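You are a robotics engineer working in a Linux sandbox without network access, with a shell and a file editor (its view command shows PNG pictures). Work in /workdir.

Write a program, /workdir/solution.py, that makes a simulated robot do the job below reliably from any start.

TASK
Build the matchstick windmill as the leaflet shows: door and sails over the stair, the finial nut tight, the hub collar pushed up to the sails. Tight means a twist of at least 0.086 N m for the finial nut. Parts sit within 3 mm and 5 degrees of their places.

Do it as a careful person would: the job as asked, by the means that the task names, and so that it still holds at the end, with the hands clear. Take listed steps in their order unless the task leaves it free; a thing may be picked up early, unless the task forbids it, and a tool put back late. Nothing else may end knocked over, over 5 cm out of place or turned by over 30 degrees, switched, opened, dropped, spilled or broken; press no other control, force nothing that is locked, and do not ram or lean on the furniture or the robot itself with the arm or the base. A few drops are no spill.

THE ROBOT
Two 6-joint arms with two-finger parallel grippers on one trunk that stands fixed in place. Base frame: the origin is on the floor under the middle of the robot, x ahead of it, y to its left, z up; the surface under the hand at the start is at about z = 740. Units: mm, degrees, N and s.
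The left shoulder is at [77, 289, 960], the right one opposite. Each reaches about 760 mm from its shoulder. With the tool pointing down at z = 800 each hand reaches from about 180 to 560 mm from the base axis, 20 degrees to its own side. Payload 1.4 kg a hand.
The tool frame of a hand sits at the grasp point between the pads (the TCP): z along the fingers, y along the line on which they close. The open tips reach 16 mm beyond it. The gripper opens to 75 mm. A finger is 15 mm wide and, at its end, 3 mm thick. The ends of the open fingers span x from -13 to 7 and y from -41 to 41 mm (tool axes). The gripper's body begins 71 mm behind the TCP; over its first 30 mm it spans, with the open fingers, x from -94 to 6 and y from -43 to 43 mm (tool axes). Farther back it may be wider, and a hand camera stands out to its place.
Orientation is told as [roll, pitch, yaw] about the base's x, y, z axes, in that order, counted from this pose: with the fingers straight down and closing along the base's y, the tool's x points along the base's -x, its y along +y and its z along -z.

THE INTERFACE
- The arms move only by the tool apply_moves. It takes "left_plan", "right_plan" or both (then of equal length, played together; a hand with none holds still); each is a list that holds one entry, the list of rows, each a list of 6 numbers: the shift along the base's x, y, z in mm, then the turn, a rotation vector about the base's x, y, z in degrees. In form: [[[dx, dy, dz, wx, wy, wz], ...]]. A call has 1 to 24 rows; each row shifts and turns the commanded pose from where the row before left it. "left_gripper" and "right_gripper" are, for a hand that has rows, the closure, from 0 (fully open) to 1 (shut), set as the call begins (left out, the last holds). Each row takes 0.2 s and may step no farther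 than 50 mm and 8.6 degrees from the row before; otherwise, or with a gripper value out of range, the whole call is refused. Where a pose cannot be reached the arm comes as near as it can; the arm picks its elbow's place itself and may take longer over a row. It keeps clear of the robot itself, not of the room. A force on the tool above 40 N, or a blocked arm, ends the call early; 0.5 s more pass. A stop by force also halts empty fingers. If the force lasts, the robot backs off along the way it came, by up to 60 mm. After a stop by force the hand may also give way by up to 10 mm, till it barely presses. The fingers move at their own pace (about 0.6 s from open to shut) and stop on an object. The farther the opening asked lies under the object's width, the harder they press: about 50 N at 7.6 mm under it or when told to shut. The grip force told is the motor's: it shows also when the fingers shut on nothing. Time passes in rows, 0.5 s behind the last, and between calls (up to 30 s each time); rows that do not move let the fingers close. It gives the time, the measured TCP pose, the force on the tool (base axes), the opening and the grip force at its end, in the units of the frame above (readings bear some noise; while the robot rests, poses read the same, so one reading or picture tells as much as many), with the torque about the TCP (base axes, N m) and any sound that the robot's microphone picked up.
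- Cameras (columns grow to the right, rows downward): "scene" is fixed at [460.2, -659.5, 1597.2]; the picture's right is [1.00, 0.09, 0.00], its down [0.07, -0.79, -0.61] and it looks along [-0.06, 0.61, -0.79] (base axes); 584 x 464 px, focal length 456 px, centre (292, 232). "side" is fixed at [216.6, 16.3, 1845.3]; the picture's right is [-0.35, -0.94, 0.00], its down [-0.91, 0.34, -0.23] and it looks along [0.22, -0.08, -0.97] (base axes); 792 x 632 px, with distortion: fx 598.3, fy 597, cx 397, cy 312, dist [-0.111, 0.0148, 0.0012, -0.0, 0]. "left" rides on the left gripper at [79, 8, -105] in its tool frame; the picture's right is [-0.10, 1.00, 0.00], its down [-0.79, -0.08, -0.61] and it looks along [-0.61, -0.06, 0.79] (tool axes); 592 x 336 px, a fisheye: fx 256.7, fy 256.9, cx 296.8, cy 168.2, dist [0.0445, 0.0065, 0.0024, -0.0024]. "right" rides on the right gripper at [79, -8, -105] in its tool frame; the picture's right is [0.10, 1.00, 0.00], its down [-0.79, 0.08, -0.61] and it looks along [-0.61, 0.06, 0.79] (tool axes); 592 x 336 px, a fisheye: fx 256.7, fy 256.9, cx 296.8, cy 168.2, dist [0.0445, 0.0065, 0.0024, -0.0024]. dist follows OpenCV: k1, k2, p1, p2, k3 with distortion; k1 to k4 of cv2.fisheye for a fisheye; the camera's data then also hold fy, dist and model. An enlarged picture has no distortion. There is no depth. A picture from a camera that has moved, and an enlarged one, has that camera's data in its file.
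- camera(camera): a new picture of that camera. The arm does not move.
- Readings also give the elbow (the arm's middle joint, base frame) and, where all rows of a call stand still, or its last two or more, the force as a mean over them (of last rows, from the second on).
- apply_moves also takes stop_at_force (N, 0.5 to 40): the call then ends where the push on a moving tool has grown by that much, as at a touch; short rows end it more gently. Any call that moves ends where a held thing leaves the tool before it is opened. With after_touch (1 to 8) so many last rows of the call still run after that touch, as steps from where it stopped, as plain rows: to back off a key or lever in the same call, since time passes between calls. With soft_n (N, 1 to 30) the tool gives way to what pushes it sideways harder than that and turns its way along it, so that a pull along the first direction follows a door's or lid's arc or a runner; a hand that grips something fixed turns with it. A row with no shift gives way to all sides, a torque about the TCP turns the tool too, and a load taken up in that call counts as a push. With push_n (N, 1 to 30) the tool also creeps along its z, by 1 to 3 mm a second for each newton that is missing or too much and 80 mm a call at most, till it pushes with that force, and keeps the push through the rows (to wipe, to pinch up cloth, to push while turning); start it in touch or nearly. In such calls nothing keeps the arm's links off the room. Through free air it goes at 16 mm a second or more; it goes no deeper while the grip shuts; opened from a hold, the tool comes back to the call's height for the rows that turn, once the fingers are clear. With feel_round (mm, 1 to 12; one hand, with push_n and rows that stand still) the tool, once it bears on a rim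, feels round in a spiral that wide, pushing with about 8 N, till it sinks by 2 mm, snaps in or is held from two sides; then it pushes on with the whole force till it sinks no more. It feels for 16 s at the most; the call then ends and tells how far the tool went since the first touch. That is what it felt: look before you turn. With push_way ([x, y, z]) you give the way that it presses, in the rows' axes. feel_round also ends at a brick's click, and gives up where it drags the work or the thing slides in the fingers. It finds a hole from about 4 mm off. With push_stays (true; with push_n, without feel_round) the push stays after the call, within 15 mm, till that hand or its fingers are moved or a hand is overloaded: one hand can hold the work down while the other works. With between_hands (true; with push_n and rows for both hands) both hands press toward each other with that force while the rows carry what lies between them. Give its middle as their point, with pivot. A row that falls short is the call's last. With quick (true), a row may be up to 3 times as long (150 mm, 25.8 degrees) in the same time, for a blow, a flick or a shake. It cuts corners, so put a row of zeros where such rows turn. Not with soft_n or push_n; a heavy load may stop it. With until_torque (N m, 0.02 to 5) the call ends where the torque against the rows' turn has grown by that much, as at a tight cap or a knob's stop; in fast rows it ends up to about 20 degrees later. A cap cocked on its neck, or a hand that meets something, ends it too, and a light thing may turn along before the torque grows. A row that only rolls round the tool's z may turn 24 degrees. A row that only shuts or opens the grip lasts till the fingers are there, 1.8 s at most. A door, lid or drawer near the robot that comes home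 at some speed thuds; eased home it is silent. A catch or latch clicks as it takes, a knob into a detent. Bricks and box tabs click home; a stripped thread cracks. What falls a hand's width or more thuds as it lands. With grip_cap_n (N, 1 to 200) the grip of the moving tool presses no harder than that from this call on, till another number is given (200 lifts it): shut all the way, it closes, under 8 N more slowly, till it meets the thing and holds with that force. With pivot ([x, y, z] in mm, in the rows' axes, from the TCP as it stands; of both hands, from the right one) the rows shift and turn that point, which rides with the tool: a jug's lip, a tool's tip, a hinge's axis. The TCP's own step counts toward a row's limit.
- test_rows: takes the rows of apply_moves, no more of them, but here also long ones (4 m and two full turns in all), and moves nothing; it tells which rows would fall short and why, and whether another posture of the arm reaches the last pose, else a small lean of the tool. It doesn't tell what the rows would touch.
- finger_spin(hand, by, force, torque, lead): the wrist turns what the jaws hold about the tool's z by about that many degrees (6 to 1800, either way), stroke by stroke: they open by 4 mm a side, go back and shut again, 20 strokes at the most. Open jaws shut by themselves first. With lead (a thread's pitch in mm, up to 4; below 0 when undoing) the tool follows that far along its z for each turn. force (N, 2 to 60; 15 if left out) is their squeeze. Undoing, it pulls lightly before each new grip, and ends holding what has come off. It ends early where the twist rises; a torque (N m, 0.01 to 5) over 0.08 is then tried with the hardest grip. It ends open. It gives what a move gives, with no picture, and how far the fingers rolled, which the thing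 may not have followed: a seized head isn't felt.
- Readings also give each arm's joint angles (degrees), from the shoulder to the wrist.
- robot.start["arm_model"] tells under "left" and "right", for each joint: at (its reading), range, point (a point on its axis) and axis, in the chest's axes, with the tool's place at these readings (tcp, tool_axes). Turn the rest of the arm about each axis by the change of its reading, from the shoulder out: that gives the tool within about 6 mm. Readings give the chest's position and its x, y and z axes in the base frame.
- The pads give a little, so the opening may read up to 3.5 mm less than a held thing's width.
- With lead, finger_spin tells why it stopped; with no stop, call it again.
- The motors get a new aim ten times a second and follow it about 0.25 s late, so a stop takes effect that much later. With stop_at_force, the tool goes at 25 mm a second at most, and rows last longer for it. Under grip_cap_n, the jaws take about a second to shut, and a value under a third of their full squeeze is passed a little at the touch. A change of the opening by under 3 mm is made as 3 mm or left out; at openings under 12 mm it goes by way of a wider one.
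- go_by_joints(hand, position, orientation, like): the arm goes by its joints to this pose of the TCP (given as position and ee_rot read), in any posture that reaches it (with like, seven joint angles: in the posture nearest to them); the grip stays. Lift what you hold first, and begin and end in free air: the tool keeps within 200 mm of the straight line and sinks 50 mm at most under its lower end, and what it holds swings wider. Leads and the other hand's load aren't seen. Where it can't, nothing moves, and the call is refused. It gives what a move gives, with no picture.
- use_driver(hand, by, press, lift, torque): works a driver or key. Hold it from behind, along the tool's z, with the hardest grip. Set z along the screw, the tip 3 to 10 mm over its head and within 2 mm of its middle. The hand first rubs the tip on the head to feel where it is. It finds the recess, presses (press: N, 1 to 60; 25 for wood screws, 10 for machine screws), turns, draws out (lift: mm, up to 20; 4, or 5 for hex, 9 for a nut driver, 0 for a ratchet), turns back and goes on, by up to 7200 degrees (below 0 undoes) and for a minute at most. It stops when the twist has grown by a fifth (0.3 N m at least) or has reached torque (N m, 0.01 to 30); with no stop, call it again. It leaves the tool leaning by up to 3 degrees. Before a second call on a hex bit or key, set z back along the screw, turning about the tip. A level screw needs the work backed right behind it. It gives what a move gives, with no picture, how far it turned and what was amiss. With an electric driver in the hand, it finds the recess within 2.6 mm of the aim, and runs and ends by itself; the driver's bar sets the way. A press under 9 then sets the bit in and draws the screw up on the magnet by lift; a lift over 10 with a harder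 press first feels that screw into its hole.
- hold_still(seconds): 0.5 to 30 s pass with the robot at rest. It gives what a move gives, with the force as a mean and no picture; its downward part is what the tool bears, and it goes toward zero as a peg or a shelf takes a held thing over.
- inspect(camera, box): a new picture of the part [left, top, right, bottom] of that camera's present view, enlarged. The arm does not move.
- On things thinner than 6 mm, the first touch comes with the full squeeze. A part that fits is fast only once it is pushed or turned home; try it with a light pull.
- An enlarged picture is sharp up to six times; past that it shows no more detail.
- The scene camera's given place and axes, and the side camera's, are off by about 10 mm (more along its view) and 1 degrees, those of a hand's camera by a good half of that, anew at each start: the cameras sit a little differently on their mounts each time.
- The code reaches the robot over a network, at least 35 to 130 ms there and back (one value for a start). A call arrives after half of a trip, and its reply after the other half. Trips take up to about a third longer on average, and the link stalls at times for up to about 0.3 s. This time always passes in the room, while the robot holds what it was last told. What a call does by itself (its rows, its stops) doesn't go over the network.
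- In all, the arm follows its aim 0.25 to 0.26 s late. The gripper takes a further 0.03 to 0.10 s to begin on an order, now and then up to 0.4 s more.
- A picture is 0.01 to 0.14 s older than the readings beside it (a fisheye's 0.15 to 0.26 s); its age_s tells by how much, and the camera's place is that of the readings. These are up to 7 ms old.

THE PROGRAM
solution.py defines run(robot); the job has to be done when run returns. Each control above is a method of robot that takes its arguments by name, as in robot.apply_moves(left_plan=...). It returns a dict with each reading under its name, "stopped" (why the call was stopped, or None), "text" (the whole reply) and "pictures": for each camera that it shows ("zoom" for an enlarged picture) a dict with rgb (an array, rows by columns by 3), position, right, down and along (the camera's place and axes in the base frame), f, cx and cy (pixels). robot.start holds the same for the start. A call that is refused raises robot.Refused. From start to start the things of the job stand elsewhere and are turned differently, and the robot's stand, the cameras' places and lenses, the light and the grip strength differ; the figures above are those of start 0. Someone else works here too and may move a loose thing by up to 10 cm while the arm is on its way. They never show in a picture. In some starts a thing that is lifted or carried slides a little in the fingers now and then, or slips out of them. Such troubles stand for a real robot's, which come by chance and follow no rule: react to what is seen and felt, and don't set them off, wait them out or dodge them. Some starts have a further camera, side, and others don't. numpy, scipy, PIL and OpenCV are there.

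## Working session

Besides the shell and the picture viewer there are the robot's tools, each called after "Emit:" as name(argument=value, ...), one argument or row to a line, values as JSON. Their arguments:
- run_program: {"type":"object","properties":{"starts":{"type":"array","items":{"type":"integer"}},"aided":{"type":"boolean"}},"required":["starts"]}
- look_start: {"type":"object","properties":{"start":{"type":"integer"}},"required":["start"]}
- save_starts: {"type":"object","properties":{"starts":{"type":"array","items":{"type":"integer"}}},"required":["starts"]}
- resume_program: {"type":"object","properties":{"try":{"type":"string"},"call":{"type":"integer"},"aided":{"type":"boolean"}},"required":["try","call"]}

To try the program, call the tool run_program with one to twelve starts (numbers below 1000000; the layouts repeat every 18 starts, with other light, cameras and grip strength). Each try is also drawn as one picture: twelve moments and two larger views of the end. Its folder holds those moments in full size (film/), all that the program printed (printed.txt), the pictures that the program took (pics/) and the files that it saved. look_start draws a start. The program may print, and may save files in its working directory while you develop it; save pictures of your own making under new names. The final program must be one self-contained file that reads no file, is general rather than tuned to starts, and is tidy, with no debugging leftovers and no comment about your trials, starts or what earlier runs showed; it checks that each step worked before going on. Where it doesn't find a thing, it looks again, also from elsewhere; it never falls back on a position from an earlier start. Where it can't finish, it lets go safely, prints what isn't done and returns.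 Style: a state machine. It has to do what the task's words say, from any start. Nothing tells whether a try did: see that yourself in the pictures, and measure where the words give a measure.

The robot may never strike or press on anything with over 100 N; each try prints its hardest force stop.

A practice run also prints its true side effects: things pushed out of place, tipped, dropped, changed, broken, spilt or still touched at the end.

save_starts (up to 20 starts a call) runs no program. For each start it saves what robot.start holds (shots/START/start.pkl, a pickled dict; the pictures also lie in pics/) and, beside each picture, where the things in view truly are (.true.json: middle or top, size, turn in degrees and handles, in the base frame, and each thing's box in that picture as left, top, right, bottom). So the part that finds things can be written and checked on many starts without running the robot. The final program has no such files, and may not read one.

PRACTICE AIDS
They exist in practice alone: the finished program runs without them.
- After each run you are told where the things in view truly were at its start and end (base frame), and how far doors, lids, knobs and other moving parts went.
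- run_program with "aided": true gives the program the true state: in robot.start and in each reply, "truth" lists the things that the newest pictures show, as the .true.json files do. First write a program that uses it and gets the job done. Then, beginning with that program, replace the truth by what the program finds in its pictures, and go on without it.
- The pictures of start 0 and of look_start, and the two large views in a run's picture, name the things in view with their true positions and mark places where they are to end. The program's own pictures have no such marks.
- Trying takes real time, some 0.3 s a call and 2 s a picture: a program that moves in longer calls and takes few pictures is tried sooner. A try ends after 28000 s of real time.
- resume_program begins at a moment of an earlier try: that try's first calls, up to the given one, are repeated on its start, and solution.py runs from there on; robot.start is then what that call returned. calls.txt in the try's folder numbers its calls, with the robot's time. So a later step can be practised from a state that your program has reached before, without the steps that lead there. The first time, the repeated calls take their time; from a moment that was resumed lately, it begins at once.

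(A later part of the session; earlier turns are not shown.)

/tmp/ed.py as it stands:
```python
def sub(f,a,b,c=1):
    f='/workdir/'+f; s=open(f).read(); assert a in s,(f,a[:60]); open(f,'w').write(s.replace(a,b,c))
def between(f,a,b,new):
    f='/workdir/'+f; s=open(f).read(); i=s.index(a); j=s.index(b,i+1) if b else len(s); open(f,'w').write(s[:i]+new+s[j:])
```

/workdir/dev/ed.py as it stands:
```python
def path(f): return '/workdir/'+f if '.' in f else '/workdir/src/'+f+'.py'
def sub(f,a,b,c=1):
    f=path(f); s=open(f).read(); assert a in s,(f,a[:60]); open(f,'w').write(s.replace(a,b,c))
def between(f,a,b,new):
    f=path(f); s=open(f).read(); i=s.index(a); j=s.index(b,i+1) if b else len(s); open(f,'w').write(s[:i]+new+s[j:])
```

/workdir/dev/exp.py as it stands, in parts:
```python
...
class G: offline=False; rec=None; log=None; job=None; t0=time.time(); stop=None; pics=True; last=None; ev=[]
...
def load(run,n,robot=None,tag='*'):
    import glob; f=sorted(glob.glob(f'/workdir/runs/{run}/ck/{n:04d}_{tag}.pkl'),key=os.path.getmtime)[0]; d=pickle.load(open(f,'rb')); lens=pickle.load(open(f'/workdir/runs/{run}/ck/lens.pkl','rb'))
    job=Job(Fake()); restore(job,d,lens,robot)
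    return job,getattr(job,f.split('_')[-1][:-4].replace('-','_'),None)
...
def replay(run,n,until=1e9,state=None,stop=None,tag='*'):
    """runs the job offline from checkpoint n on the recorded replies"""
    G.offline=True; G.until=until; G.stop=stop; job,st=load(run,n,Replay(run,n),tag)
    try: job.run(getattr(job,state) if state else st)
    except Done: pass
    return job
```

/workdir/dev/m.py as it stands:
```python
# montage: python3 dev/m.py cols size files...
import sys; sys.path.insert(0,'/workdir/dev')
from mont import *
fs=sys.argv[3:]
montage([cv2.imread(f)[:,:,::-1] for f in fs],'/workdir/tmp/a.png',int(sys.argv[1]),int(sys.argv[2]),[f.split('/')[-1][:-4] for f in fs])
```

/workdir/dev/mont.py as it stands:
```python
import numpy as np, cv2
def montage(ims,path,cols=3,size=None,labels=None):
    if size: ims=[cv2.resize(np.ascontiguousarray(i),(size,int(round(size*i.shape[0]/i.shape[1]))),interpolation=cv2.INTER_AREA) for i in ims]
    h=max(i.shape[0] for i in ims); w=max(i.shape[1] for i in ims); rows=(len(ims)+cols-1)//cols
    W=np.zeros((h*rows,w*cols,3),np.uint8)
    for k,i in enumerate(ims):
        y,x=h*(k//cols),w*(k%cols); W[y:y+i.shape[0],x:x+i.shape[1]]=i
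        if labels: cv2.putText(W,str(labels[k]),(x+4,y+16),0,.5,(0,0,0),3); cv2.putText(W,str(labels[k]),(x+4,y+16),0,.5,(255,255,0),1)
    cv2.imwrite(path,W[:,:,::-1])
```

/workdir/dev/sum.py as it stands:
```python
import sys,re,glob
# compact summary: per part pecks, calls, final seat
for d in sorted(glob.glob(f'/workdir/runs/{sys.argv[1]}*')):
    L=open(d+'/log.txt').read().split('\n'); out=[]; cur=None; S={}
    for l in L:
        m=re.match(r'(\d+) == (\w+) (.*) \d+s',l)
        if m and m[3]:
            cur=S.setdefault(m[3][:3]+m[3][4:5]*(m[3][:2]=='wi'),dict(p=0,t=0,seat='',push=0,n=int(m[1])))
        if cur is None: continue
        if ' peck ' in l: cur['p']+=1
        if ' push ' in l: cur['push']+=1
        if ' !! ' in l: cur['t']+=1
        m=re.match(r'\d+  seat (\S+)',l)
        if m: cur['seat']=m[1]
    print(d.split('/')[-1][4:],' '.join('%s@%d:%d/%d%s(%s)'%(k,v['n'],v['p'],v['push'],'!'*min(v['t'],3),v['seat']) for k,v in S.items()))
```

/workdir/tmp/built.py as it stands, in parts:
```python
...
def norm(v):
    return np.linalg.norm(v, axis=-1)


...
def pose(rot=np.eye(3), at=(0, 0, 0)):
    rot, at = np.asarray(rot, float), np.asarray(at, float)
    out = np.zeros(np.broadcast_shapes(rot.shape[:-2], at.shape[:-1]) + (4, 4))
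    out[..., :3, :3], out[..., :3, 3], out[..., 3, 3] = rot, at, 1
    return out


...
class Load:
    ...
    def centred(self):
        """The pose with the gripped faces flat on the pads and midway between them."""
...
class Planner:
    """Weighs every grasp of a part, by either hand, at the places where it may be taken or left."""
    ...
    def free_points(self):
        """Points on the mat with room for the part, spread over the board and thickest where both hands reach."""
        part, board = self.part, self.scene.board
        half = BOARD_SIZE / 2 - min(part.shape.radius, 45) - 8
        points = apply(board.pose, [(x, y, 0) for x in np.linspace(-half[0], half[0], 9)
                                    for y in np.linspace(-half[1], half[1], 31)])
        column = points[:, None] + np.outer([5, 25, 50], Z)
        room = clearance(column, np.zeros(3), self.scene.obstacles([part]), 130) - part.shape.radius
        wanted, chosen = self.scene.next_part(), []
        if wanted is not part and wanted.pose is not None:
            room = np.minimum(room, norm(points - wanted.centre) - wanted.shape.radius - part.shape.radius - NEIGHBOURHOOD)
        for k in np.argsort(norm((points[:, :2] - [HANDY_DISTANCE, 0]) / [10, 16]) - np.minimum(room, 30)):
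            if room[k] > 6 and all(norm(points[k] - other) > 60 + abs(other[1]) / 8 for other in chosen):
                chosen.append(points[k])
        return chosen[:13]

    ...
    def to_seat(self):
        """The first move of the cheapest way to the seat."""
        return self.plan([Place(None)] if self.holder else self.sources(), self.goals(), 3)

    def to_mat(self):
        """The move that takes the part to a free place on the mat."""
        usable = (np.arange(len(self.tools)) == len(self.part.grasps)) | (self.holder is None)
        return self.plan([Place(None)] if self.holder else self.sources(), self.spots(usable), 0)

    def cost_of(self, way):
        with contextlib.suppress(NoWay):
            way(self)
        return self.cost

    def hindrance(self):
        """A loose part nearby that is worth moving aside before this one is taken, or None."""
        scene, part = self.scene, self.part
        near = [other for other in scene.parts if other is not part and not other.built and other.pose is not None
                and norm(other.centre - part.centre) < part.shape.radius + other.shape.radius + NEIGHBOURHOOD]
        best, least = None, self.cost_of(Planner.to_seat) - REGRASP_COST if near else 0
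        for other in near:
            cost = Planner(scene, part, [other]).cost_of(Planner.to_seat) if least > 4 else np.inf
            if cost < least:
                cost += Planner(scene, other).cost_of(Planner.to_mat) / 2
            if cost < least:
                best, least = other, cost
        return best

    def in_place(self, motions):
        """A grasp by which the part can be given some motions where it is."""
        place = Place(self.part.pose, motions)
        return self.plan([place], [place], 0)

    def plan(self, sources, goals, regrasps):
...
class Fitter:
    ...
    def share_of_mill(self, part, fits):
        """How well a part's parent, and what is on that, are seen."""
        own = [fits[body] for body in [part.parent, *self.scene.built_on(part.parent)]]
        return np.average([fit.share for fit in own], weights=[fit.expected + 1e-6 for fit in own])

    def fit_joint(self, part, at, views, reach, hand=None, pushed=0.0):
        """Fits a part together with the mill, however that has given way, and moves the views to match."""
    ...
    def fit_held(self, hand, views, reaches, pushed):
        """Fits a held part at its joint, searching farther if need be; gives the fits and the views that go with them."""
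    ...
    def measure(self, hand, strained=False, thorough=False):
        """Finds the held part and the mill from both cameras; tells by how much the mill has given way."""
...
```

```bash
cd /workdir/dev; export OMP_NUM_THREADS=1 OPENBLAS_NUM_THREADS=1; python3 - <<'E'
from ed import *
between('j_plan','    def hindrance(self):','    def in_place(','''    def hindrance(self):
        """A loose part nearby that is worth moving aside before this one is taken, or None."""
        scene, part = self.scene, self.part
        best, least = None, self.cost_of(Planner.to_seat) - REGRASP_COST
        reach = part.shape.radius + NEIGHBOURHOOD * (1 if least < 25 else 3)
        near = [other for other in scene.parts if other is not part and not other.built and other.pose is not None
                and norm(other.centre - part.centre) < reach + other.shape.radius]
        for other in near:
            cost = Planner(scene, part, [other]).cost_of(Planner.to_seat) if least > 4 else np.inf
            if cost < least:
                cost += Planner(scene, other).cost_of(Planner.to_mat) / 2
            if cost < least:
                best, least = other, cost
        if least == np.inf and near and Planner(scene, part, near).cost_of(Planner.to_seat) < least:
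            movable = [other for other in near if Planner(scene, other).cost_of(Planner.to_mat) < least]
            best = min(movable, key=lambda other: norm(other.centre - part.centre), default=None)
        return best

''')
sub('j_plan','''part.shape.radius - NEIGHBOURHOOD)''','''part.shape.radius - 3 * NEIGHBOURHOOD)''')
E
cat > t52.py <<'E'
from exp import *
G.pics=False
job,_=load(sys.argv[1],int(sys.argv[2]),tag='plan'); S=job.scene; p=job.part
for k in range(3):
    t=time.time(); h=Planner(S,p).hindrance(); print('hindrance',h and h.name,'%.1fs'%(time.time()-t))
    if not h: break
    pl=Planner(S,h); m=pl.to_mat(); print(pl.cost,m.hand.name,m.target[:3,3]-S.board.pose[:3,3]); h.pose=m.target
pl=Planner(S,p); m=pl.to_seat(); print('PLAN',pl.cost,[('LR'[h],pl.grasps[g].width) for _,h,g in pl.legs],(m.source@m.grasp.tool)[:3,2],m.pick_opening)
E
python3 t52.py 052_start60 74; cat plans.sh; cat t17.py 2>/dev/null | head -40
```

```text
hindrance medium tier 3.5s
1.1631976657161578 left [  0.  252.3   0. ]
hindrance None 1.0s
PLAN 19.49137003783631 [('L', 24), ('L', 24)] [ 0.2  0.6 -0.8] 40
export OMP_NUM_THREADS=1 OPENBLAS_NUM_THREADS=1; cd /workdir
python3 dev/t11.py 0 2 3 4 5 6 9 12 14 > tmp/o1.txt 2>&1 & python3 dev/t11.py 1 7 8 10 11 13 15 16 17 > tmp/o2.txt 2>&1; wait; tail -q -n +3 tmp/o1.txt tmp/o2.txt | sort -n
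from exp import *
from mont import *
ims=[]
for i in (3,14,2):
    S,V=pickle.load(open(f'/workdir/tmp/survey_{i}.pkl','rb'))
    for k in (1,2,7,8):
        v=V[k]; h=S.hands[k//6]; q=h.model.joints(v.pose@inv(v.mount)); im=v.rgb.copy(); m=v.covered(h.arm(q)[:3]).astype(np.uint8)
        cv2.drawContours(im,cv2.findContours(m,cv2.RETR_LIST,cv2.CHAIN_APPROX_NONE)[0],-1,(255,255,0),2); ims.append(im[::-1,::-1].copy())
montage(ims,'/workdir/tmp/a.png',4,300)
```

```bash
cd /workdir/dev; export OMP_NUM_THREADS=1 OPENBLAS_NUM_THREADS=1; python3 - <<'E'
from ed import *
sub('j_plan','''part.shape.radius - 3 * NEIGHBOURHOOD)''','''part.shape.radius - 2 * NEIGHBOURHOOD)''')
E
python3 t52.py 052_start60 74; cat t11.py; cd ..; timeout 560 bash dev/plans.sh
```

```text
hindrance medium tier 3.4s
1.1631976657161578 left [-27.1 227.1   0. ]
hindrance None 1.0s
PLAN 19.49137003783631 [('L', 24), ('L', 24)] [ 0.2  0.6 -0.8] 40
from truth import *
import pickle,time
class R: pass
t=time.time(); r=R(); r.start=pickle.load(open('shots/0/start.pkl','rb')); S=Scene(r); S.parts=make_parts(S.ground); S.keep_out=[S.surroundings]; print(time.time()-t)
print([(p.name,len(p.grasps),[round(t/DEG) for _,t in p.rests]) for p in S.parts])
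for i in map(int,sys.argv[1:] or range(18)):
    T=things(i); B=board_of(T); S.set_board(shift(*B,752)); Q=poses(T,B,S.parts); t=time.time(); out=[]
    for p in S.parts: p.pose=Q.get(p.name); p.built=False; p.in_holder=p.holder is not None
    for p in S.parts:
        if p.pose is None: out.append(p.name[:4]+':?')
        else:
          try:
            while h:=Planner(S,p).hindrance():
                m=Planner(S,h).to_mat(); h.pose=m.target; h.in_holder=False; out.append('(%s aside for %s)'%(h.name[:4],p.name[:4]))
            pl=Planner(S,p); m=pl.to_seat(); lean=np.arccos(-(m.target@m.grasp.tool)[2,2])/DEG
            (len(pl.legs)>1 or pl.cost>12) and out.append('%s:%s%.0f'%(p.name[:4],''.join('LR'[h] for _,h,_ in pl.legs),pl.cost-REGRASP_COST*(len(pl.legs)-1)))
          except Trouble as e: out.append(p.name[:4]+':FAIL')
        if p.level:
            p.pose=p.goal(8); p.in_holder=False; pl=Planner(S,p,grasps=p.pushes())
            try: m=pl.in_place([p.goal(s*8-PUSH_GAP)@inv(p.pose) for s in (.5,0)]); T=p.pose@m.grasp.tool; out.append('<%s%.0f/%.0f>'%(m.hand.name[0],pl.cost,np.arcsin(abs(T[2,1]))/DEG))
            except Trouble: out.append('<FAIL>')
        p.pose=p.goal(); p.built=True; p.in_holder=False
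    print(i,B,'%.0fs'%(time.time()-t),' '.join(out))
0 [474.  30.] 7s roof:R18 fini:R21 <l8/0> <l12/0> <l12/0> <l12/0>
1 [474.  30.] 5s stai:LL6 head:L14 fini:R12 <l8/0> <l12/0> <l12/0> <l12/0>
2 [374.  80.] 6s stai:LL4 head:L13 wind:RL6 <l8/0> <l12/0> <l12/0> <l12/0>
3 [374. 180.] 15s head:RL12 roof:RL11 fini:L18 tail:L17 wind:LL6 <l8/0> red :R16 <l12/0> <l12/0> hub :R19 <l12/0>
4 [374.  30.] 8s wind:RL6 <l8/0> <l12/0> <l12/0> hub :RL7 <l12/0>
5 [474.  80.] 10s stai:LL5 head:R17 roof:R17 tail:RL13 <l8/0> red :L18 <l12/0> <l12/0> <l12/0>
6 [424. 180.] 15s (medi aside for stai) stai:LL8 roof:R16 tail:RL11 <l8/0> <l12/0> <l12/0> hub :RL6 <l12/0>
7 [424. 180.] 31s (blue aside for fini) fini:R42 tail:RL11 <l8/0> <l12/0> <l12/0> hub :RL6 <l12/0>
8 [474.  80.] 15s stai:LL5 head:RR19 roof:R14 fini:R25 tail:RL15 <l8/0> <l12/0> <l12/0> <l12/0>
9 [474. 130.] 37s head:R22 fini:RL28 tail:RL13 <l8/0> <l12/0> <l12/0> hub :R16 <l12/0>
10 [524. 180.] 14s stai:LL5 head:RLL12 roof:RL12 tail:RL18 <l8/0> red :L26 <l12/0> <l12/0> <l12/0>
11 [474. 230.] 34s stai:L19 fini:RL27 tail:RL14 <l8/0> red :L14 <l12/0> <l12/0> <l12/0>
12 [474. 130.] 21s stai:LL5 head:LL14 roof:RL11 fini:R21 tail:RL12 <l8/0> red :R13 <l12/0> <l12/0> hub :R16 <l12/0>
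13 [424.  80.] 41s roof:R14 fini:LL31 tail:R13 <l8/0> <l12/0> <l12/0> hub :RL6 <l12/0>
14 [374. 180.] 16s stai:LL4 roof:L13 fini:LL22 tail:L17 wind:LL6 <l8/0> red :L17 <l12/0> <l12/0> hub :R19 <l12/0>
15 [474. 130.] 16s door:LL6 roof:R22 fini:L22 tail:RL12 <l8/0> <l12/0> <l12/0> hub :R16 <l12/0>
16 [424.  80.] 7s stai:L16 tail:R13 <l8/0> red :R15 <l12/0> <l12/0> hub :RL6 <l12/0>
17 [474.  30.] 9s head:R15 <l8/0> red :RR35 <l12/0> <l12/0> <l12/0>
```

```bash
cd /workdir; python3 dev/sum.py 052 | cut -c1-260; grep -n -B8 '!!' runs/052_start54/log.txt | cut -c1-190 | head -50;  grep -n -B6 -A6 '!!' runs/052_start59/log.txt | cut -c1-190 | head -30
```

```text
start54 sta@55:1/1(0.1) doo@91:1/1(0.1) wid @123:1/1(-0.3) gal@155:1/1(0.0) med@184:1/1(0.0) nar@219:2/1(0.1) hea@267:2/1(0.4) roo@308:1/2!!(-0.0) fin@366:1/0(5.9) tai@598:2/0(-0.5) win @653:1/4(0.6) red@720:2/4(0.4) blu@784:1/2(1.7) hub@829:2/2(0.3)
start56 sta@55:2/0(0.1) doo@110:3/1(0.1) wid @168:1/1(-0.3) gal@196:1/1(0.7) med@233:1/1(-0.1) nar@259:2/1(-0.0) hea@311:1/1(0.4) roo@345:1/1(0.0) fin@375:1/0(6.2) tai@691:1/1(0.1) win @756:1/4(0.7) red@815:1/4(0.3) blu@885:1/4(0.5) hub@933:3/2(0.3)
start58 sta@56:1/0(0.1) doo@85:1/1(0.2) wid @115:1/1(-0.1) gal@148:1/1(0.1) med@187:1/1(0.1) nar@222:1/1(0.1) hea@256:1/1(0.3) roo@290:1/1(0.1) fin@328:1/0(6.0) tai@569:1/1(0.5) win @606:1/4(1.9) red@657:2/5(0.7) blu@716:1/3(0.6) hub@755:3/1(0.1)
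start59 sta@55:1/1(0.1) doo@105:1/1(0.1) wid @137:1/1(-0.4) gal@171:1/1(-0.0) med@208:1/1(-0.2) nar@239:1/1(0.3) hea@276:1/0(0.4) roo@306:1/1(0.1) fin@353:1/0(6.3) tai@585:1/1(-0.0) win @655:1/4!(0.7) red@711:1/4(0.2) blu@752:2/4(0.8) hub@812:2/1(0.0)
start60 sta@74:0/0!!!()
start63 sta@55:1/1(0.1) doo@89:1/1(0.1) wid @122:1/2(-0.0) gal@154:1/1(0.1) med@184:2/3(0.0) nar@230:1/1(0.3) hea@262:1/0(0.3) roo@291:1/1(0.1) fin@327:1/0(6.1) tai@577:1/2(0.9) win @631:1/4(1.2) red@676:1/5(0.5) blu@716:2/4(1.3) hub@771:1/2(0.2)
247-323 == plan roof 573s
248-323  plan R cost 2.0 w 44 open None 60 lean 61 q [ 47.  31.  89.  10. 128.  28.]
249-323 == present roof 573s
250-328  bymill 0.66/141 [-1.2 0.8 0.5|-0.3 -0.0 0.3]
251-329  joint own [0.5 -0.3 -0.5|0.6 1.0 -0.6] 0.38 par [-0.1 -0.4 -0.2|0.2 -0.1 -0.1] 0.79 hand [0.0 -0.2 -0.3|-0.2 0.0 -0.2] 0.80 
252-329  joint own [0.4 -0.5 -0.7|0.5 1.1 -0.6] 0.37 par [-0.1 -0.7 -0.4|0.2 -0.1 -0.1] 0.80 hand [-0.0 -0.4 -0.6|-0.2 0.0 -0.2] 0.78 
253-329  load [1.2 -0.1 -0.3|1.2 -1.4 -1.7] s0.99 c2.1 n1 cam 0.00/0 0.72/76
254-329  joint own [-0.4 0.4 0.2|0.3 -0.2 -0.3] 0.32 par [0.0 -0.2 -0.0|0.2 -0.1 -0.1] 0.79 hand [-0.0 0.1 -0.1|-0.2 0.1 -0.2] 0.78 
255:329 !! the roof and its seat are not seen well measure<present<present<run
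256-329 == recover roof 586s
257-333 == plan roof 592s
258-333  plan R cost 2.1 w 44 open None 60 lean 59 q [ 46.  31.  88.  12. 127.  26.]
259-333 == present roof 592s
260-338  joint own [-0.3 -0.3 -0.7|0.1 -0.1 -0.4] 0.34 par [-0.3 -0.0 0.1|0.2 -0.2 0.1] 0.78 hand [0.3 -0.4 -0.9|-0.0 -0.0 -0.1] 0.84 
261-338  joint own [-0.4 -0.3 -0.7|0.1 -0.1 -0.4] 0.36 par [-0.4 0.0 0.1|0.2 -0.2 0.1] 0.78 hand [0.3 -0.4 -0.8|-0.0 -0.0 -0.1] 0.83 
262-338  load [-0.1 -0.2 -0.1|-0.0 -0.0 -0.5] s0.99 c2.0 n1 cam 0.00/0 0.71/75
263-338  joint own [-0.5 0.2 -0.2|0.2 -0.1 -0.4] 0.38 par [-0.2 -0.1 0.0|0.2 -0.2 0.1] 0.78 hand [0.5 -0.4 -0.9|-0.0 -0.0 -0.1] 0.85 
264:338 !! the roof and its seat are not seen well measure<present<present<run
455-655 == locate wind shaft 1772s
456-655 == make_room wind shaft 1772s
457-655 == plan wind shaft 1772s
458-655  plan L cost 5.0 w 16 open 32 32 lean 40 q [ 36.  18. 101.  25. 115.  28.]
459-655 == take wind shaft 1773s
460-660  confirm [-0.0 0.0 -0.0|-0.0 -0.0 0.0] s0.00 c-2.5 cam 0.81/230
461:660 !! the wind shaft is not where it was confirm<take<take<run
462-660 == recover wind shaft 1782s
463-662 == review wind shaft 1783s
464-667  mill sta 0.5/1.0(0.9) doo 0.1/2.3(0.9) wid 0.6/3.2(0.9) gal 0.8/2.8(0.7) med 0.8/0.7(1.0) nar 0.5/0.9(1.0) hea 0.7/0.3(0.9) roo 0.9/1.4(0.9) fin 0.2/6.7(0.7) tai 1.2/1.8(0.5) cam 0.
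465-667  yaws [ 2.3  3.2  2.8  0.7 -0.8 -0.6]
466-667 == locate wind shaft 1795s
467-670  seen wind shaft [-102.3  -55.7    8. ] up [0.0, 1.0, -0.0] s0.98 c2.1 lead 7.9 n1
```

```bash
cd /workdir; export OMP_NUM_THREADS=1 OPENBLAS_NUM_THREADS=1; ls runs/052_start54/o | grep -i roof | tr '\n' ' '; python3 dev/m.py 4 480 runs/052_start54/o/0329_joint*roof* runs/052_start54/o/0329_load*roof*; sed -n 238,247p runs/052_start54/log.txt | cut -c1-200;  sed -n 265,280p runs/052_start54/log.txt | cut -c1-200
```

```text
0055_seen_roof.jpg 0313_seen_roof.jpg 0318_confirm_roof.jpg 0323_load0_roof.jpg 0329_joint0_roof.jpg 0329_joint1_roof.jpg 0329_load0_roof.jpg 0329_load1_roof.jpg 0338_joint0_roof.jpg 0338_joint1_roof.jpg 0338_load0_roof.jpg 0338_load1_roof.jpg 0348_joint0_roof.jpg 0348_joint1_roof.jpg 0348_load0_roof.jpg 0348_load1_roof.jpg 0353_joint0_roof.jpg 0353_joint1_roof.jpg 0353_load0_roof.jpg 0353_load1_roof.jpg 0356_joint0_roof.jpg 0356_joint1_roof.jpg 0356_load0_roof.jpg 0356_load1_roof.jpg 0359_joint0_roof.jpg 0359_joint1_roof.jpg 0359_load0_roof.jpg 0359_load1_roof.jpg 0362_joint0_roof.jpg 0362_joint1_roof.jpg 0362_load0_roof.jpg 0362_load1_roof.jpg 0366_joint0_roof.jpg 0366_joint1_roof.jpg 313  seen roof [ 120.6 -431.     6.2] up [-0.0, 0.42, 0.91] s0.96 c2.3 lead 85.5 n4
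313 == make_room roof 560s
313 == plan roof 561s
313  plan R cost 19.0 w 44 open 60 60 lean 60 q [ 46.  31.  90.   9. 126.  30.]
313 == take roof 561s
318  confirm [0.4 0.2 0.3|-0.7 -0.8 -0.1] s0.94 c2.2 cam 0.76/28
320  missed [1.4 0.7 2.2|0.1 -0.0 -0.3]
321  closed 43.4 44
323  load [0.5 1.2 -0.9|1.2 -2.1 -1.2] s0.97 c2.1 n1 cam 0.59/10
323 == plan roof 573s
338 == recover roof 601s
342 == plan roof 608s
342  plan R cost 8.0 w 44 open None 60 lean 59 q [ 46.  31.  88.  12. 126.  26.]
342 == present roof 608s
348  joint own [-0.1 -0.1 -0.5|0.2 0.7 -0.5] 0.51 par [0.2 0.1 0.1|0.2 -0.1 -0.1] 0.71 hand [0.1 -0.3 -0.5|-0.0 0.2 -0.0] 0.80 
348  joint own [-0.1 -0.1 -0.4|0.2 0.7 -0.5] 0.50 par [0.2 0.2 0.2|0.2 -0.1 -0.1] 0.71 hand [0.1 -0.2 -0.4|-0.0 0.2 -0.0] 0.81 
348  load [-0.2 -0.1 0.3|-0.0 -0.4 -0.5] s0.98 c2.1 n1 cam 0.00/0 0.58/18
348  joint own [-0.0 0.1 -0.4|0.1 0.7 -0.6] 0.47 par [0.1 0.0 0.0|0.2 -0.1 -0.1] 0.71 hand [0.1 -0.3 -0.6|-0.0 0.2 -0.0] 0.81 
348   rel [-1.0 0.0 18.5|-3.6 0.8 1.9]
348 == join roof 619s
353  joint own [0.2 0.4 -0.3|0.3 0.5 -0.1] 0.35 par [-0.2 0.0 -0.1|-0.1 0.0 0.2] 0.83 hand [-0.1 0.3 -0.4|-0.0 0.1 0.1] 0.77 
353  joint own [0.0 0.4 -0.6|0.2 0.7 -0.1] 0.38 par [-0.4 0.1 -0.3|-0.1 0.0 0.2] 0.83 hand [-0.3 0.3 -0.6|-0.0 0.1 0.1] 0.77 
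353  load [0.2 0.4 0.7|1.4 -1.6 -0.2] s0.75 c1.9 n1 cam 0.00/0 0.64/30
353  joint own [0.4 0.1 0.8|0.5 -0.6 -0.0] 0.42 par [-0.2 0.1 -0.0|-0.0 0.0 0.2] 0.82 hand [-0.2 0.3 -0.3|-0.0 0.1 0.2] 0.76 
353   rel [0.1 -0.3 9.0|-0.4 -1.4 0.4]
354  peck 5.2 [-0.6 -2.3  0.5]
```

View /workdir/tmp/a.png

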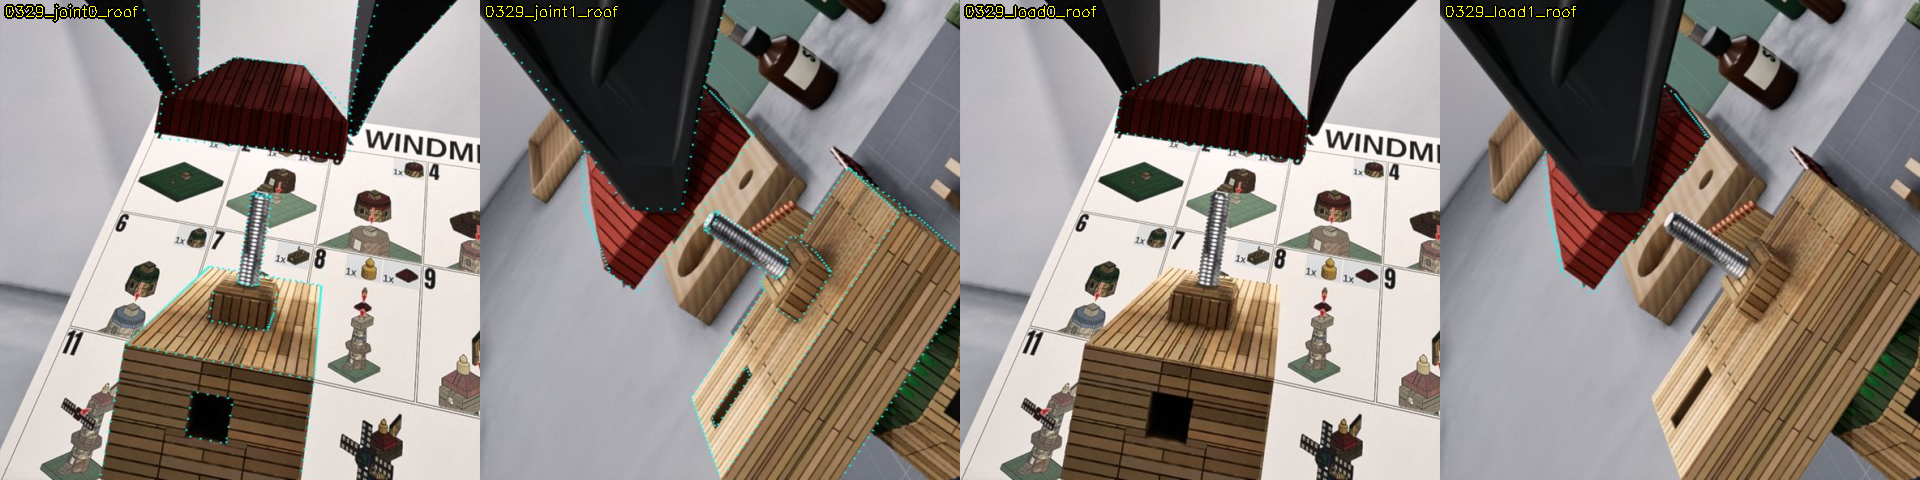

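```bash
cd /workdir/dev; export OMP_NUM_THREADS=1 OPENBLAS_NUM_THREADS=1; python3 - <<'E'
from ed import *
between('l_work','    def fit_held(','    def measure(','''    def fit_held(self, hand, views, reaches, pushed):
        """Fits a held part at its joint, searching farther if need be; gives the fits and their views."""
        load, tries = hand.load, []
        cocked = norm(gap(load.centred(), load.pose)[3:]) > 1.5 * DEG
        for reach in reaches:
            for held in [load.centred()] + [load.pose] * int(cocked):
                own = list(views)
                fits = self.fit_joint(load.part, own[0].tool @ held, own, reach, hand, pushed)
                shares = fits[load.part].share, self.share_of_mill(load.part, fits), fits[hand].share
                tries.append((sum(shares), -len(tries), min(shares[:2]), fits, own))
            if max(tries)[2] > 0.53:
                break
        return max(tries)[3:]

''')
E
cat t33.py; python3 - <<'E'
from exp import *
G.pics=False
replay('052_start54',323,330,tag='present')
E
grep -h " load " ../runs/052_start5[4689]/log.txt ../runs/052_start63/log.txt | wc -l
```

```text
from exp import *
G.pics=len(sys.argv)>4
replay(sys.argv[1],int(sys.argv[2]),int(sys.argv[3]))
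323 == present roof 7s
328  bymill 0.66/141 [-1.2 0.8 0.5|-0.3 -0.0 0.3]
329  joint own [0.5 -0.3 -0.5|0.6 1.0 -0.6] 0.38 par [-0.1 -0.4 -0.2|0.2 -0.1 -0.1] 0.79 hand [0.0 -0.2 -0.3|-0.2 0.0 -0.2] 0.80 
329  joint own [0.5 -0.4 -0.7|0.7 -0.9 -1.0] 0.77 par [-0.0 -0.4 -0.2|0.2 -0.0 -0.2] 0.79 hand [-0.0 -0.3 -0.3|-0.2 0.0 -0.2] 0.76 
329  load [1.3 -0.1 -0.3|1.2 -1.4 -1.7] s0.99 c2.1 n1 cam 0.00/0 0.72/76
329  joint own [-0.4 0.4 0.2|0.2 -0.2 -0.3] 0.33 par [0.0 -0.2 -0.0|0.2 -0.1 -0.1] 0.79 hand [-0.0 0.1 -0.1|-0.2 0.0 -0.2] 0.79 
329  joint own [-0.4 -0.1 0.0|0.3 0.3 -0.4] 0.96 par [0.0 -0.3 -0.0|0.2 -0.1 -0.0] 0.76 hand [-0.3 -0.3 -0.1|-0.1 -0.0 -0.1] 0.74 
329   rel [-3.4 1.3 22.1|0.6 -0.7 -1.7]
329 == join roof 8s
diverged at 330 go_by_joints apply_moves
177
```

```bash
cd /workdir; cat src/m_screw.py; grep -E "stroke|screw|tight|yaws|twist" runs/052_start56/log.txt | cut -c1-150 | head -70
```

```text
from l_work import *

# ----------------------------------------------------------------------------
# The finial nut, and the twist that tightening it leaves in the tower
# ----------------------------------------------------------------------------

TIGHT = 0.17            # the torque at which the hand stops, in N m, well over what is asked
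NUT_WIDTH, NUT_OPENING = 17.8, 36.0
MILL_DOUBT = spread([2, 2, 0.7], [1, 1, 4])


def nut_tool(base, heading, lean):
    """The tool's poses that grip the upright nut from some headings."""
    rot = tool_axes(heading, lean)
    return pose(rot, base + 3 * Z - rot @ (6, 0, FINGER[0][0]))


class Screwer(Fitter):
    """Also screws the nut on."""

    def start_thread(self, hand):
        """Turns the held nut, which rests on its screw, into the thread, as far as the arm can follow."""
        nut = hand.load.part
        with contextlib.suppress(NoWay):
            for _ in range(3):
                at = hand.tool @ hand.load.pose
                upright = aligning(at[:3, 2], nut.parent.pose[:3, 2]) @ at[:3, :3]
                tool = pose(upright, nut.goal(min(nut.miss(at)[0], 6.5) - 2)[:3, 3]) @ inv(hand.load.pose)
                turns = [about(nut.goal()[:3, 3], turn(Z, a)) for a in np.linspace(0, nut.twist / 3, 9)[1:]]
                hand.follow(hand.joints_along(np.array(turns) @ tool))
        nut.pose = hand.tool @ hand.load.pose
        return True

    def stroke(self, nut):
        """The hand, lean and headings for the longest stroke that the arms can make round the nut."""
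        headings, options = np.radians(np.arange(170, -171, -4.0)), []
        for hand, lean in itertools.product(self.scene.hands, np.radians([25, 32, 40, 48, 56])):
            tools = nut_tool(nut.pose[:3, 3], headings, lean)
            q = hand.model.joints(tools, rounds=0)
            free = (slack(q) > 8) & (q[:, 2] > 55 * DEG)
            if free.any():
                free[free] = self.scene.room(hand, tools[free], NUT_OPENING, without=[nut], enough=8) > 0
            for run in np.split(np.arange(len(free)), np.flatnonzero(np.diff(free)) + 1):
                if free[run[0]] and len(run) > 5:
                    spare = max(len(run) - 27, 0)
                    run = run[spare // 2:][:27]
                    stretch = max(85 - q[run, 2].mean() / DEG, 0)
                    options.append((len(run) - abs(lean / DEG - 36) / 4 - stretch / 4, hand, lean, headings[run]))
        if not options:
            raise NoWay("no hand can turn the finial nut")
        return max(options, key=lambda option: option[0])[1:]

    def watch_nut(self, hand, nut, heading, lean):
        """Follows the nut and the mill from the other camera; tells how far the nut has yet to go."""
        watcher = self.scene.other(hand)
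        hand.glide(nut_tool(nut.pose[:3, 3], heading, lean) @ shift(0, 0, -24))
        views = [self.scene.look(watcher, nut.parent.pose[:3, 3] + 25 * Z, 75)]
        fits = self.fit_joint(nut, nut.pose, views, 4)
        if self.share_of_mill(nut, fits) < 0.35:
            raise Trouble("the mill is not seen under the finial nut")
        self.take_over(nut, fits)
        self.scene.adopt([watcher], views)
        short = np.clip(nut.miss(nut.pose)[0], 0, nut.depth)
        nut.pose = nut.goal(short)
        hand.glide(nut_tool(nut.pose[:3, 3], heading, lean), 4)
        return short

    def twist(self, hand, nut, lean, headings, force, torque):
        """One stroke; tells whether the nut withstood the torque."""
        self.close_on(hand, nut, NUT_WIDTH, force)
        try:
            hand.follow(hand.joints_along(nut_tool(nut.pose[:3, 3], headings[1:], lean)), until_torque=torque)
            withstood = False
        except Stopped as stop:
            withstood = "torque" in str(stop)
            hand.reset()
        note('stroke', force, withstood, hand.reply[f"{hand.name}_moment"])  #dev
        hand.grip(NUT_OPENING)
        reached = np.arctan2(hand.tool[1, 2], hand.tool[0, 2])
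        back = np.linspace(reached, headings[0], int(abs(headings[0] - reached) / (7 * DEG)) + 2)[1:]
        hand.follow(hand.joints_along(nut_tool(nut.pose[:3, 3], back, lean)))
        return withstood

    def screw_down(self, nut):
        """Turns the nut down its thread, stroke by stroke, and tightens it."""
        scene, (hand, lean, headings) = self.scene, self.stroke(nut)
        watcher, first = scene.other(hand), nut_tool(nut.pose[:3, 3], headings[0], lean)
        note('strokes', hand.name, lean / DEG, headings[0] / DEG, headings[-1] / DEG)  #dev
        scene.park(watcher)
        scene.travel(hand, first @ shift(0, 0, -30), NUT_OPENING)
        sweep = nut_tool(nut.pose[:3, 3], headings[::4], lean)
        scene.watch(watcher, apply(nut.pose, nut.skin.samples[:12]), [nut], sweep)
        scene.look(hand, nut.centre, 60)
        shorts = [self.watch_nut(hand, nut, headings[0], lean)]
        while True:
            withstood = any(self.twist(hand, nut, lean, headings, 12, 0.1) for _ in range(3))
            shorts.append(self.watch_nut(hand, nut, headings[0], lean))
            note('nut', shorts[-1], withstood)  #dev
            if shorts[-1] < 1 and withstood:
                break
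            if len(shorts) > 6 and shorts[-1] > shorts[-7] - 0.8:
                raise Trouble("the finial nut does not run down its thread")
        held = [False]
        while not all(held[-2:]):
            if len(held) > 8:
                raise Trouble("the finial nut does not get tight")
            held.append(self.twist(hand, nut, lean, headings, GRIP_FORCE, TIGHT))
        hand.back_off(30)

    # The whole mill

    def find_again(self, part, views):
        """Looks for a built part where it was, and else within the play of its seat."""
        guesses, fits = [part.pose] + [self.scene.twist(angle * DEG) @ part.goal() for angle in (0, -5, 5)], []
        for at in guesses:
            fits.append(fit_shape(part.shape, at, MILL_DOUBT, views, self.scene.standing([part]), 4))
            if fits[0].share > 0.7 or fits[0].expected < 15:
                break
        best = max(fits, key=lambda fit: fit.share + 0.05 * (fit is fits[0]))
        part.pose = best.pose if best.share > 0.35 else part.pose

    def survey_mill(self, hands, strained=False):
        """Fits all built parts from where some hands are; gives the parts that are not seen in their places."""
        scene, built = self.scene, [part for part in self.scene.parts if part.built]
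        top = max(part.centre[2] + part.shape.radius for part in built)
        middle = np.r_[scene.ground.pose[:2, 3], (top + MAT_HEIGHT) / 2]
        views = [scene.look(hand, middle, (top - MAT_HEIGHT) / 2 + 25, strained and hand is hands[0]) for hand in hands]
        for part in built:
            self.find_again(part, views)
        fits = fit_together([Guess(part.shape, part.pose, MILL_DOUBT) for part in built], views, scene.standing(built), 2.5)
        note('mill', built, fits, views)  #dev
        for part, fit in zip(built, fits):
            if fit.share > 0.3:
                part.pose = fit.pose
        if not strained:
            scene.adopt(hands, views)
        return [part for part, fit in zip(built, fits) if fit.share <= 0.3 and fit.expected > 15]

    def face_mill(self):
        """Puts both cameras where they see the whole mill."""
        scene, built = self.scene, [part for part in self.scene.parts if part.built]
        points = np.array([part.centre for part in built] + [scene.ground.pose[:3, 3]])
        for hand in scene.hands:
            scene.park(hand)
        for hand in scene.hands:
            scene.face(hand, points, built, (300, 360, 420), self.finder.random.uniform(42, 58) * DEG)

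    def excess_yaw(self, part):
        """How far a part is turned beyond the yaw that brings it, and what is on it, nearest to their places."""
        yaw, choices = gap(part.place(), part.pose)[5], np.radians(np.arange(-3, 3.1, 0.25))
        turns, costs = np.array([about(part.pose[:3, 3], turn(Z, choice - yaw)) for choice in choices]), 0
        for other in self.scene.built_on(part):
            costs += ((apply(turns, other.centre[None])[:, 0, 1] - apply(other.place(), other.shape.centre)[1]) / 3) ** 4
        return yaw - choices[np.argmin(costs + (choices / (5 * DEG)) ** 4)]

    def next_twist(self, tower, tolerance=1.1):
        """The turn of the tower's top that takes its lowest part that is turned too far toward its place."""
        yaws = np.array([gap(part.place(), part.pose)[5] for part in tower[:-1]] + [self.excess_yaw(tower[-1])])
        note('yaws', yaws / DEG)  #dev
        wrong = np.abs(yaws) > np.radians([2.2 + tolerance] * (len(tower) - 1) + [tolerance])
        return -yaws[wrong.argmax()] if wrong.any() else 0.0

    def straighten(self, tower, handle):
        """Turns the tower's parts back into line. Each joint has some play, and the upper ones give first."""
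        scene = self.scene
        axis, yaw = tower[-1].pose[:3, 3], self.excess_yaw(tower[-1])
        motions = [about(axis, turn(Z, -share * yaw - beyond * np.sign(yaw) * DEG))
                   for share, beyond in ((0.5, 0), (1, 0), (1, min(abs(yaw) / DEG, 10)))]
        move = Planner(scene, handle).in_place(motions)
        hand, watcher = move.hand, scene.other(move.hand)
        scene.park(watcher)
        scene.travel(hand, handle.pose @ move.grasp.tool @ shift(0, 0, -BACK_OFF), move.pick_opening)
        scene.watch(watcher, np.array([part.centre for part in tower]), tower,
                    [motion @ handle.pose @ move.grasp.tool for motion in motions])
        self.survey_mill([hand, watcher])
        self.reach_in(hand, handle.pose @ move.grasp.tool)
        self.close_on(hand, handle, move.grasp.width, 12)
        held = inv(hand.tool) @ handle.pose
        for _ in range(14):
            angle = np.clip(self.next_twist(tower), -7 * DEG, 7 * DEG)
            if not angle:
                break
            hand.glide(about(axis, turn(Z, angle)) @ pose(handle.pose[:3, :3], axis + handle.seat[:3, 3]) @ inv(held), 3)
            scene.move(tower[-1], about(axis, turn(Z, angle)) @ tower[-1].pose)
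            self.survey_mill([hand, watcher], strained=True)
        hand.grip(move.leave_opening)
        hand.back_off(BACK_OFF)
        self.survey_mill([hand, watcher])
408 == tighten finial nut 748s
408  strokes left 32.0 18.0 -86.0
420  stroke 12 False [0.02, -0.07, 0.06]
425  stroke 12 False [0.03, -0.07, 0.08]
430  stroke 12 False [0.04, -0.09, 0.07]
438  stroke 12 False [-0.01, -0.04, 0.07]
443  stroke 12 False [-0.01, -0.06, 0.04]
448  stroke 12 False [0.04, -0.07, 0.05]
456  stroke 12 False [0.05, -0.05, 0.07]
461  stroke 12 False [0.01, -0.05, 0.08]
466  stroke 12 False [0.01, -0.08, 0.06]
474  stroke 12 False [0.03, -0.07, 0.04]
479  stroke 12 False [0.03, -0.1, 0.07]
484  stroke 12 False [0.03, -0.06, 0.05]
492  stroke 12 False [0.08, -0.08, 0.07]
497  stroke 12 False [-0.01, -0.08, 0.08]
502  stroke 12 False [0.03, -0.06, 0.06]
510  stroke 12 False [0.02, -0.08, 0.06]
515  stroke 12 False [0.06, -0.07, 0.08]
520  stroke 12 False [0.0, -0.12, 0.08]
528  stroke 12 False [0.05, -0.04, 0.08]
533  stroke 12 False [0.04, -0.08, 0.03]
538  stroke 12 False [0.03, -0.09, 0.16]
546  stroke 12 True [0.02, 0.02, 0.05]
554  stroke 25.0 True [0.04, 0.03, 0.13]
559  stroke 25.0 True [0.02, 0.04, 0.14]
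569  yaws [ 2.2  4.4  6.9  9.4 10.  11.3]
578  yaws [ 1.8  3.8  6.9  9.4 10.8 11.3]
581  yaws [1.8 3.7 6.8 8.  8.2 7.6]
584  yaws [1.8 3.5 6.2 6.1 5.2 5.8]
587  yaws [1.7 3.2 5.3 4.9 2.7 3. ]
590  yaws [ 1.9  2.5  3.   1.2 -2.4 -1.4]
593  yaws [ 1.7  2.1  2.6  0.5 -2.6 -1. ]
604  yaws [ 1.7  2.9  2.8  0.3 -2.  -4.1]
614  yaws [ 2.   2.7  2.9  0.1 -2.4 -3.8]
617  yaws [ 2.   2.7  2.4  0.9 -0.6 -1.5]
620  yaws [1.8 2.6 2.5 1.9 1.3 3.4]
623  yaws [ 1.6  2.6  2.2  1.1 -0.1  1.7]
626  yaws [ 1.4  2.5  2.   0.4 -0.9  0.1]
637  yaws [ 1.7  2.3  2.3  0.9 -0.7 -2.5]
647  yaws [ 1.5  2.3  2.2  0.5 -1.2 -2.3]
650  yaws [ 1.5  2.5  2.   0.9 -0.5  1.1]
653  yaws [ 1.4  2.6  2.1  1.  -0.5  1.2]
656  yaws [ 1.6  2.4  2.1  0.8 -0.9  0.2]
667  yaws [ 1.5  2.7  2.3  0.9 -1.2 -2.2]
677  yaws [ 1.6  2.5  2.1  0.7 -1.1 -1.8]
680  yaws [ 1.6  2.6  2.   0.9 -0.7  0.8]
691  yaws [ 1.7  2.8  2.2  0.9 -0.8 -0.5]
1062  yaws [1.1 2.5 2.3 2.  1.6 0.6]
```

```bash
cd /workdir; export OMP_NUM_THREADS=1 OPENBLAS_NUM_THREADS=1; python3 build.py; rm -rf runs/052*/pics
```

```text
unused names: []
unused members: ['faces', 'force']
long lines: 13 lines 3390
```

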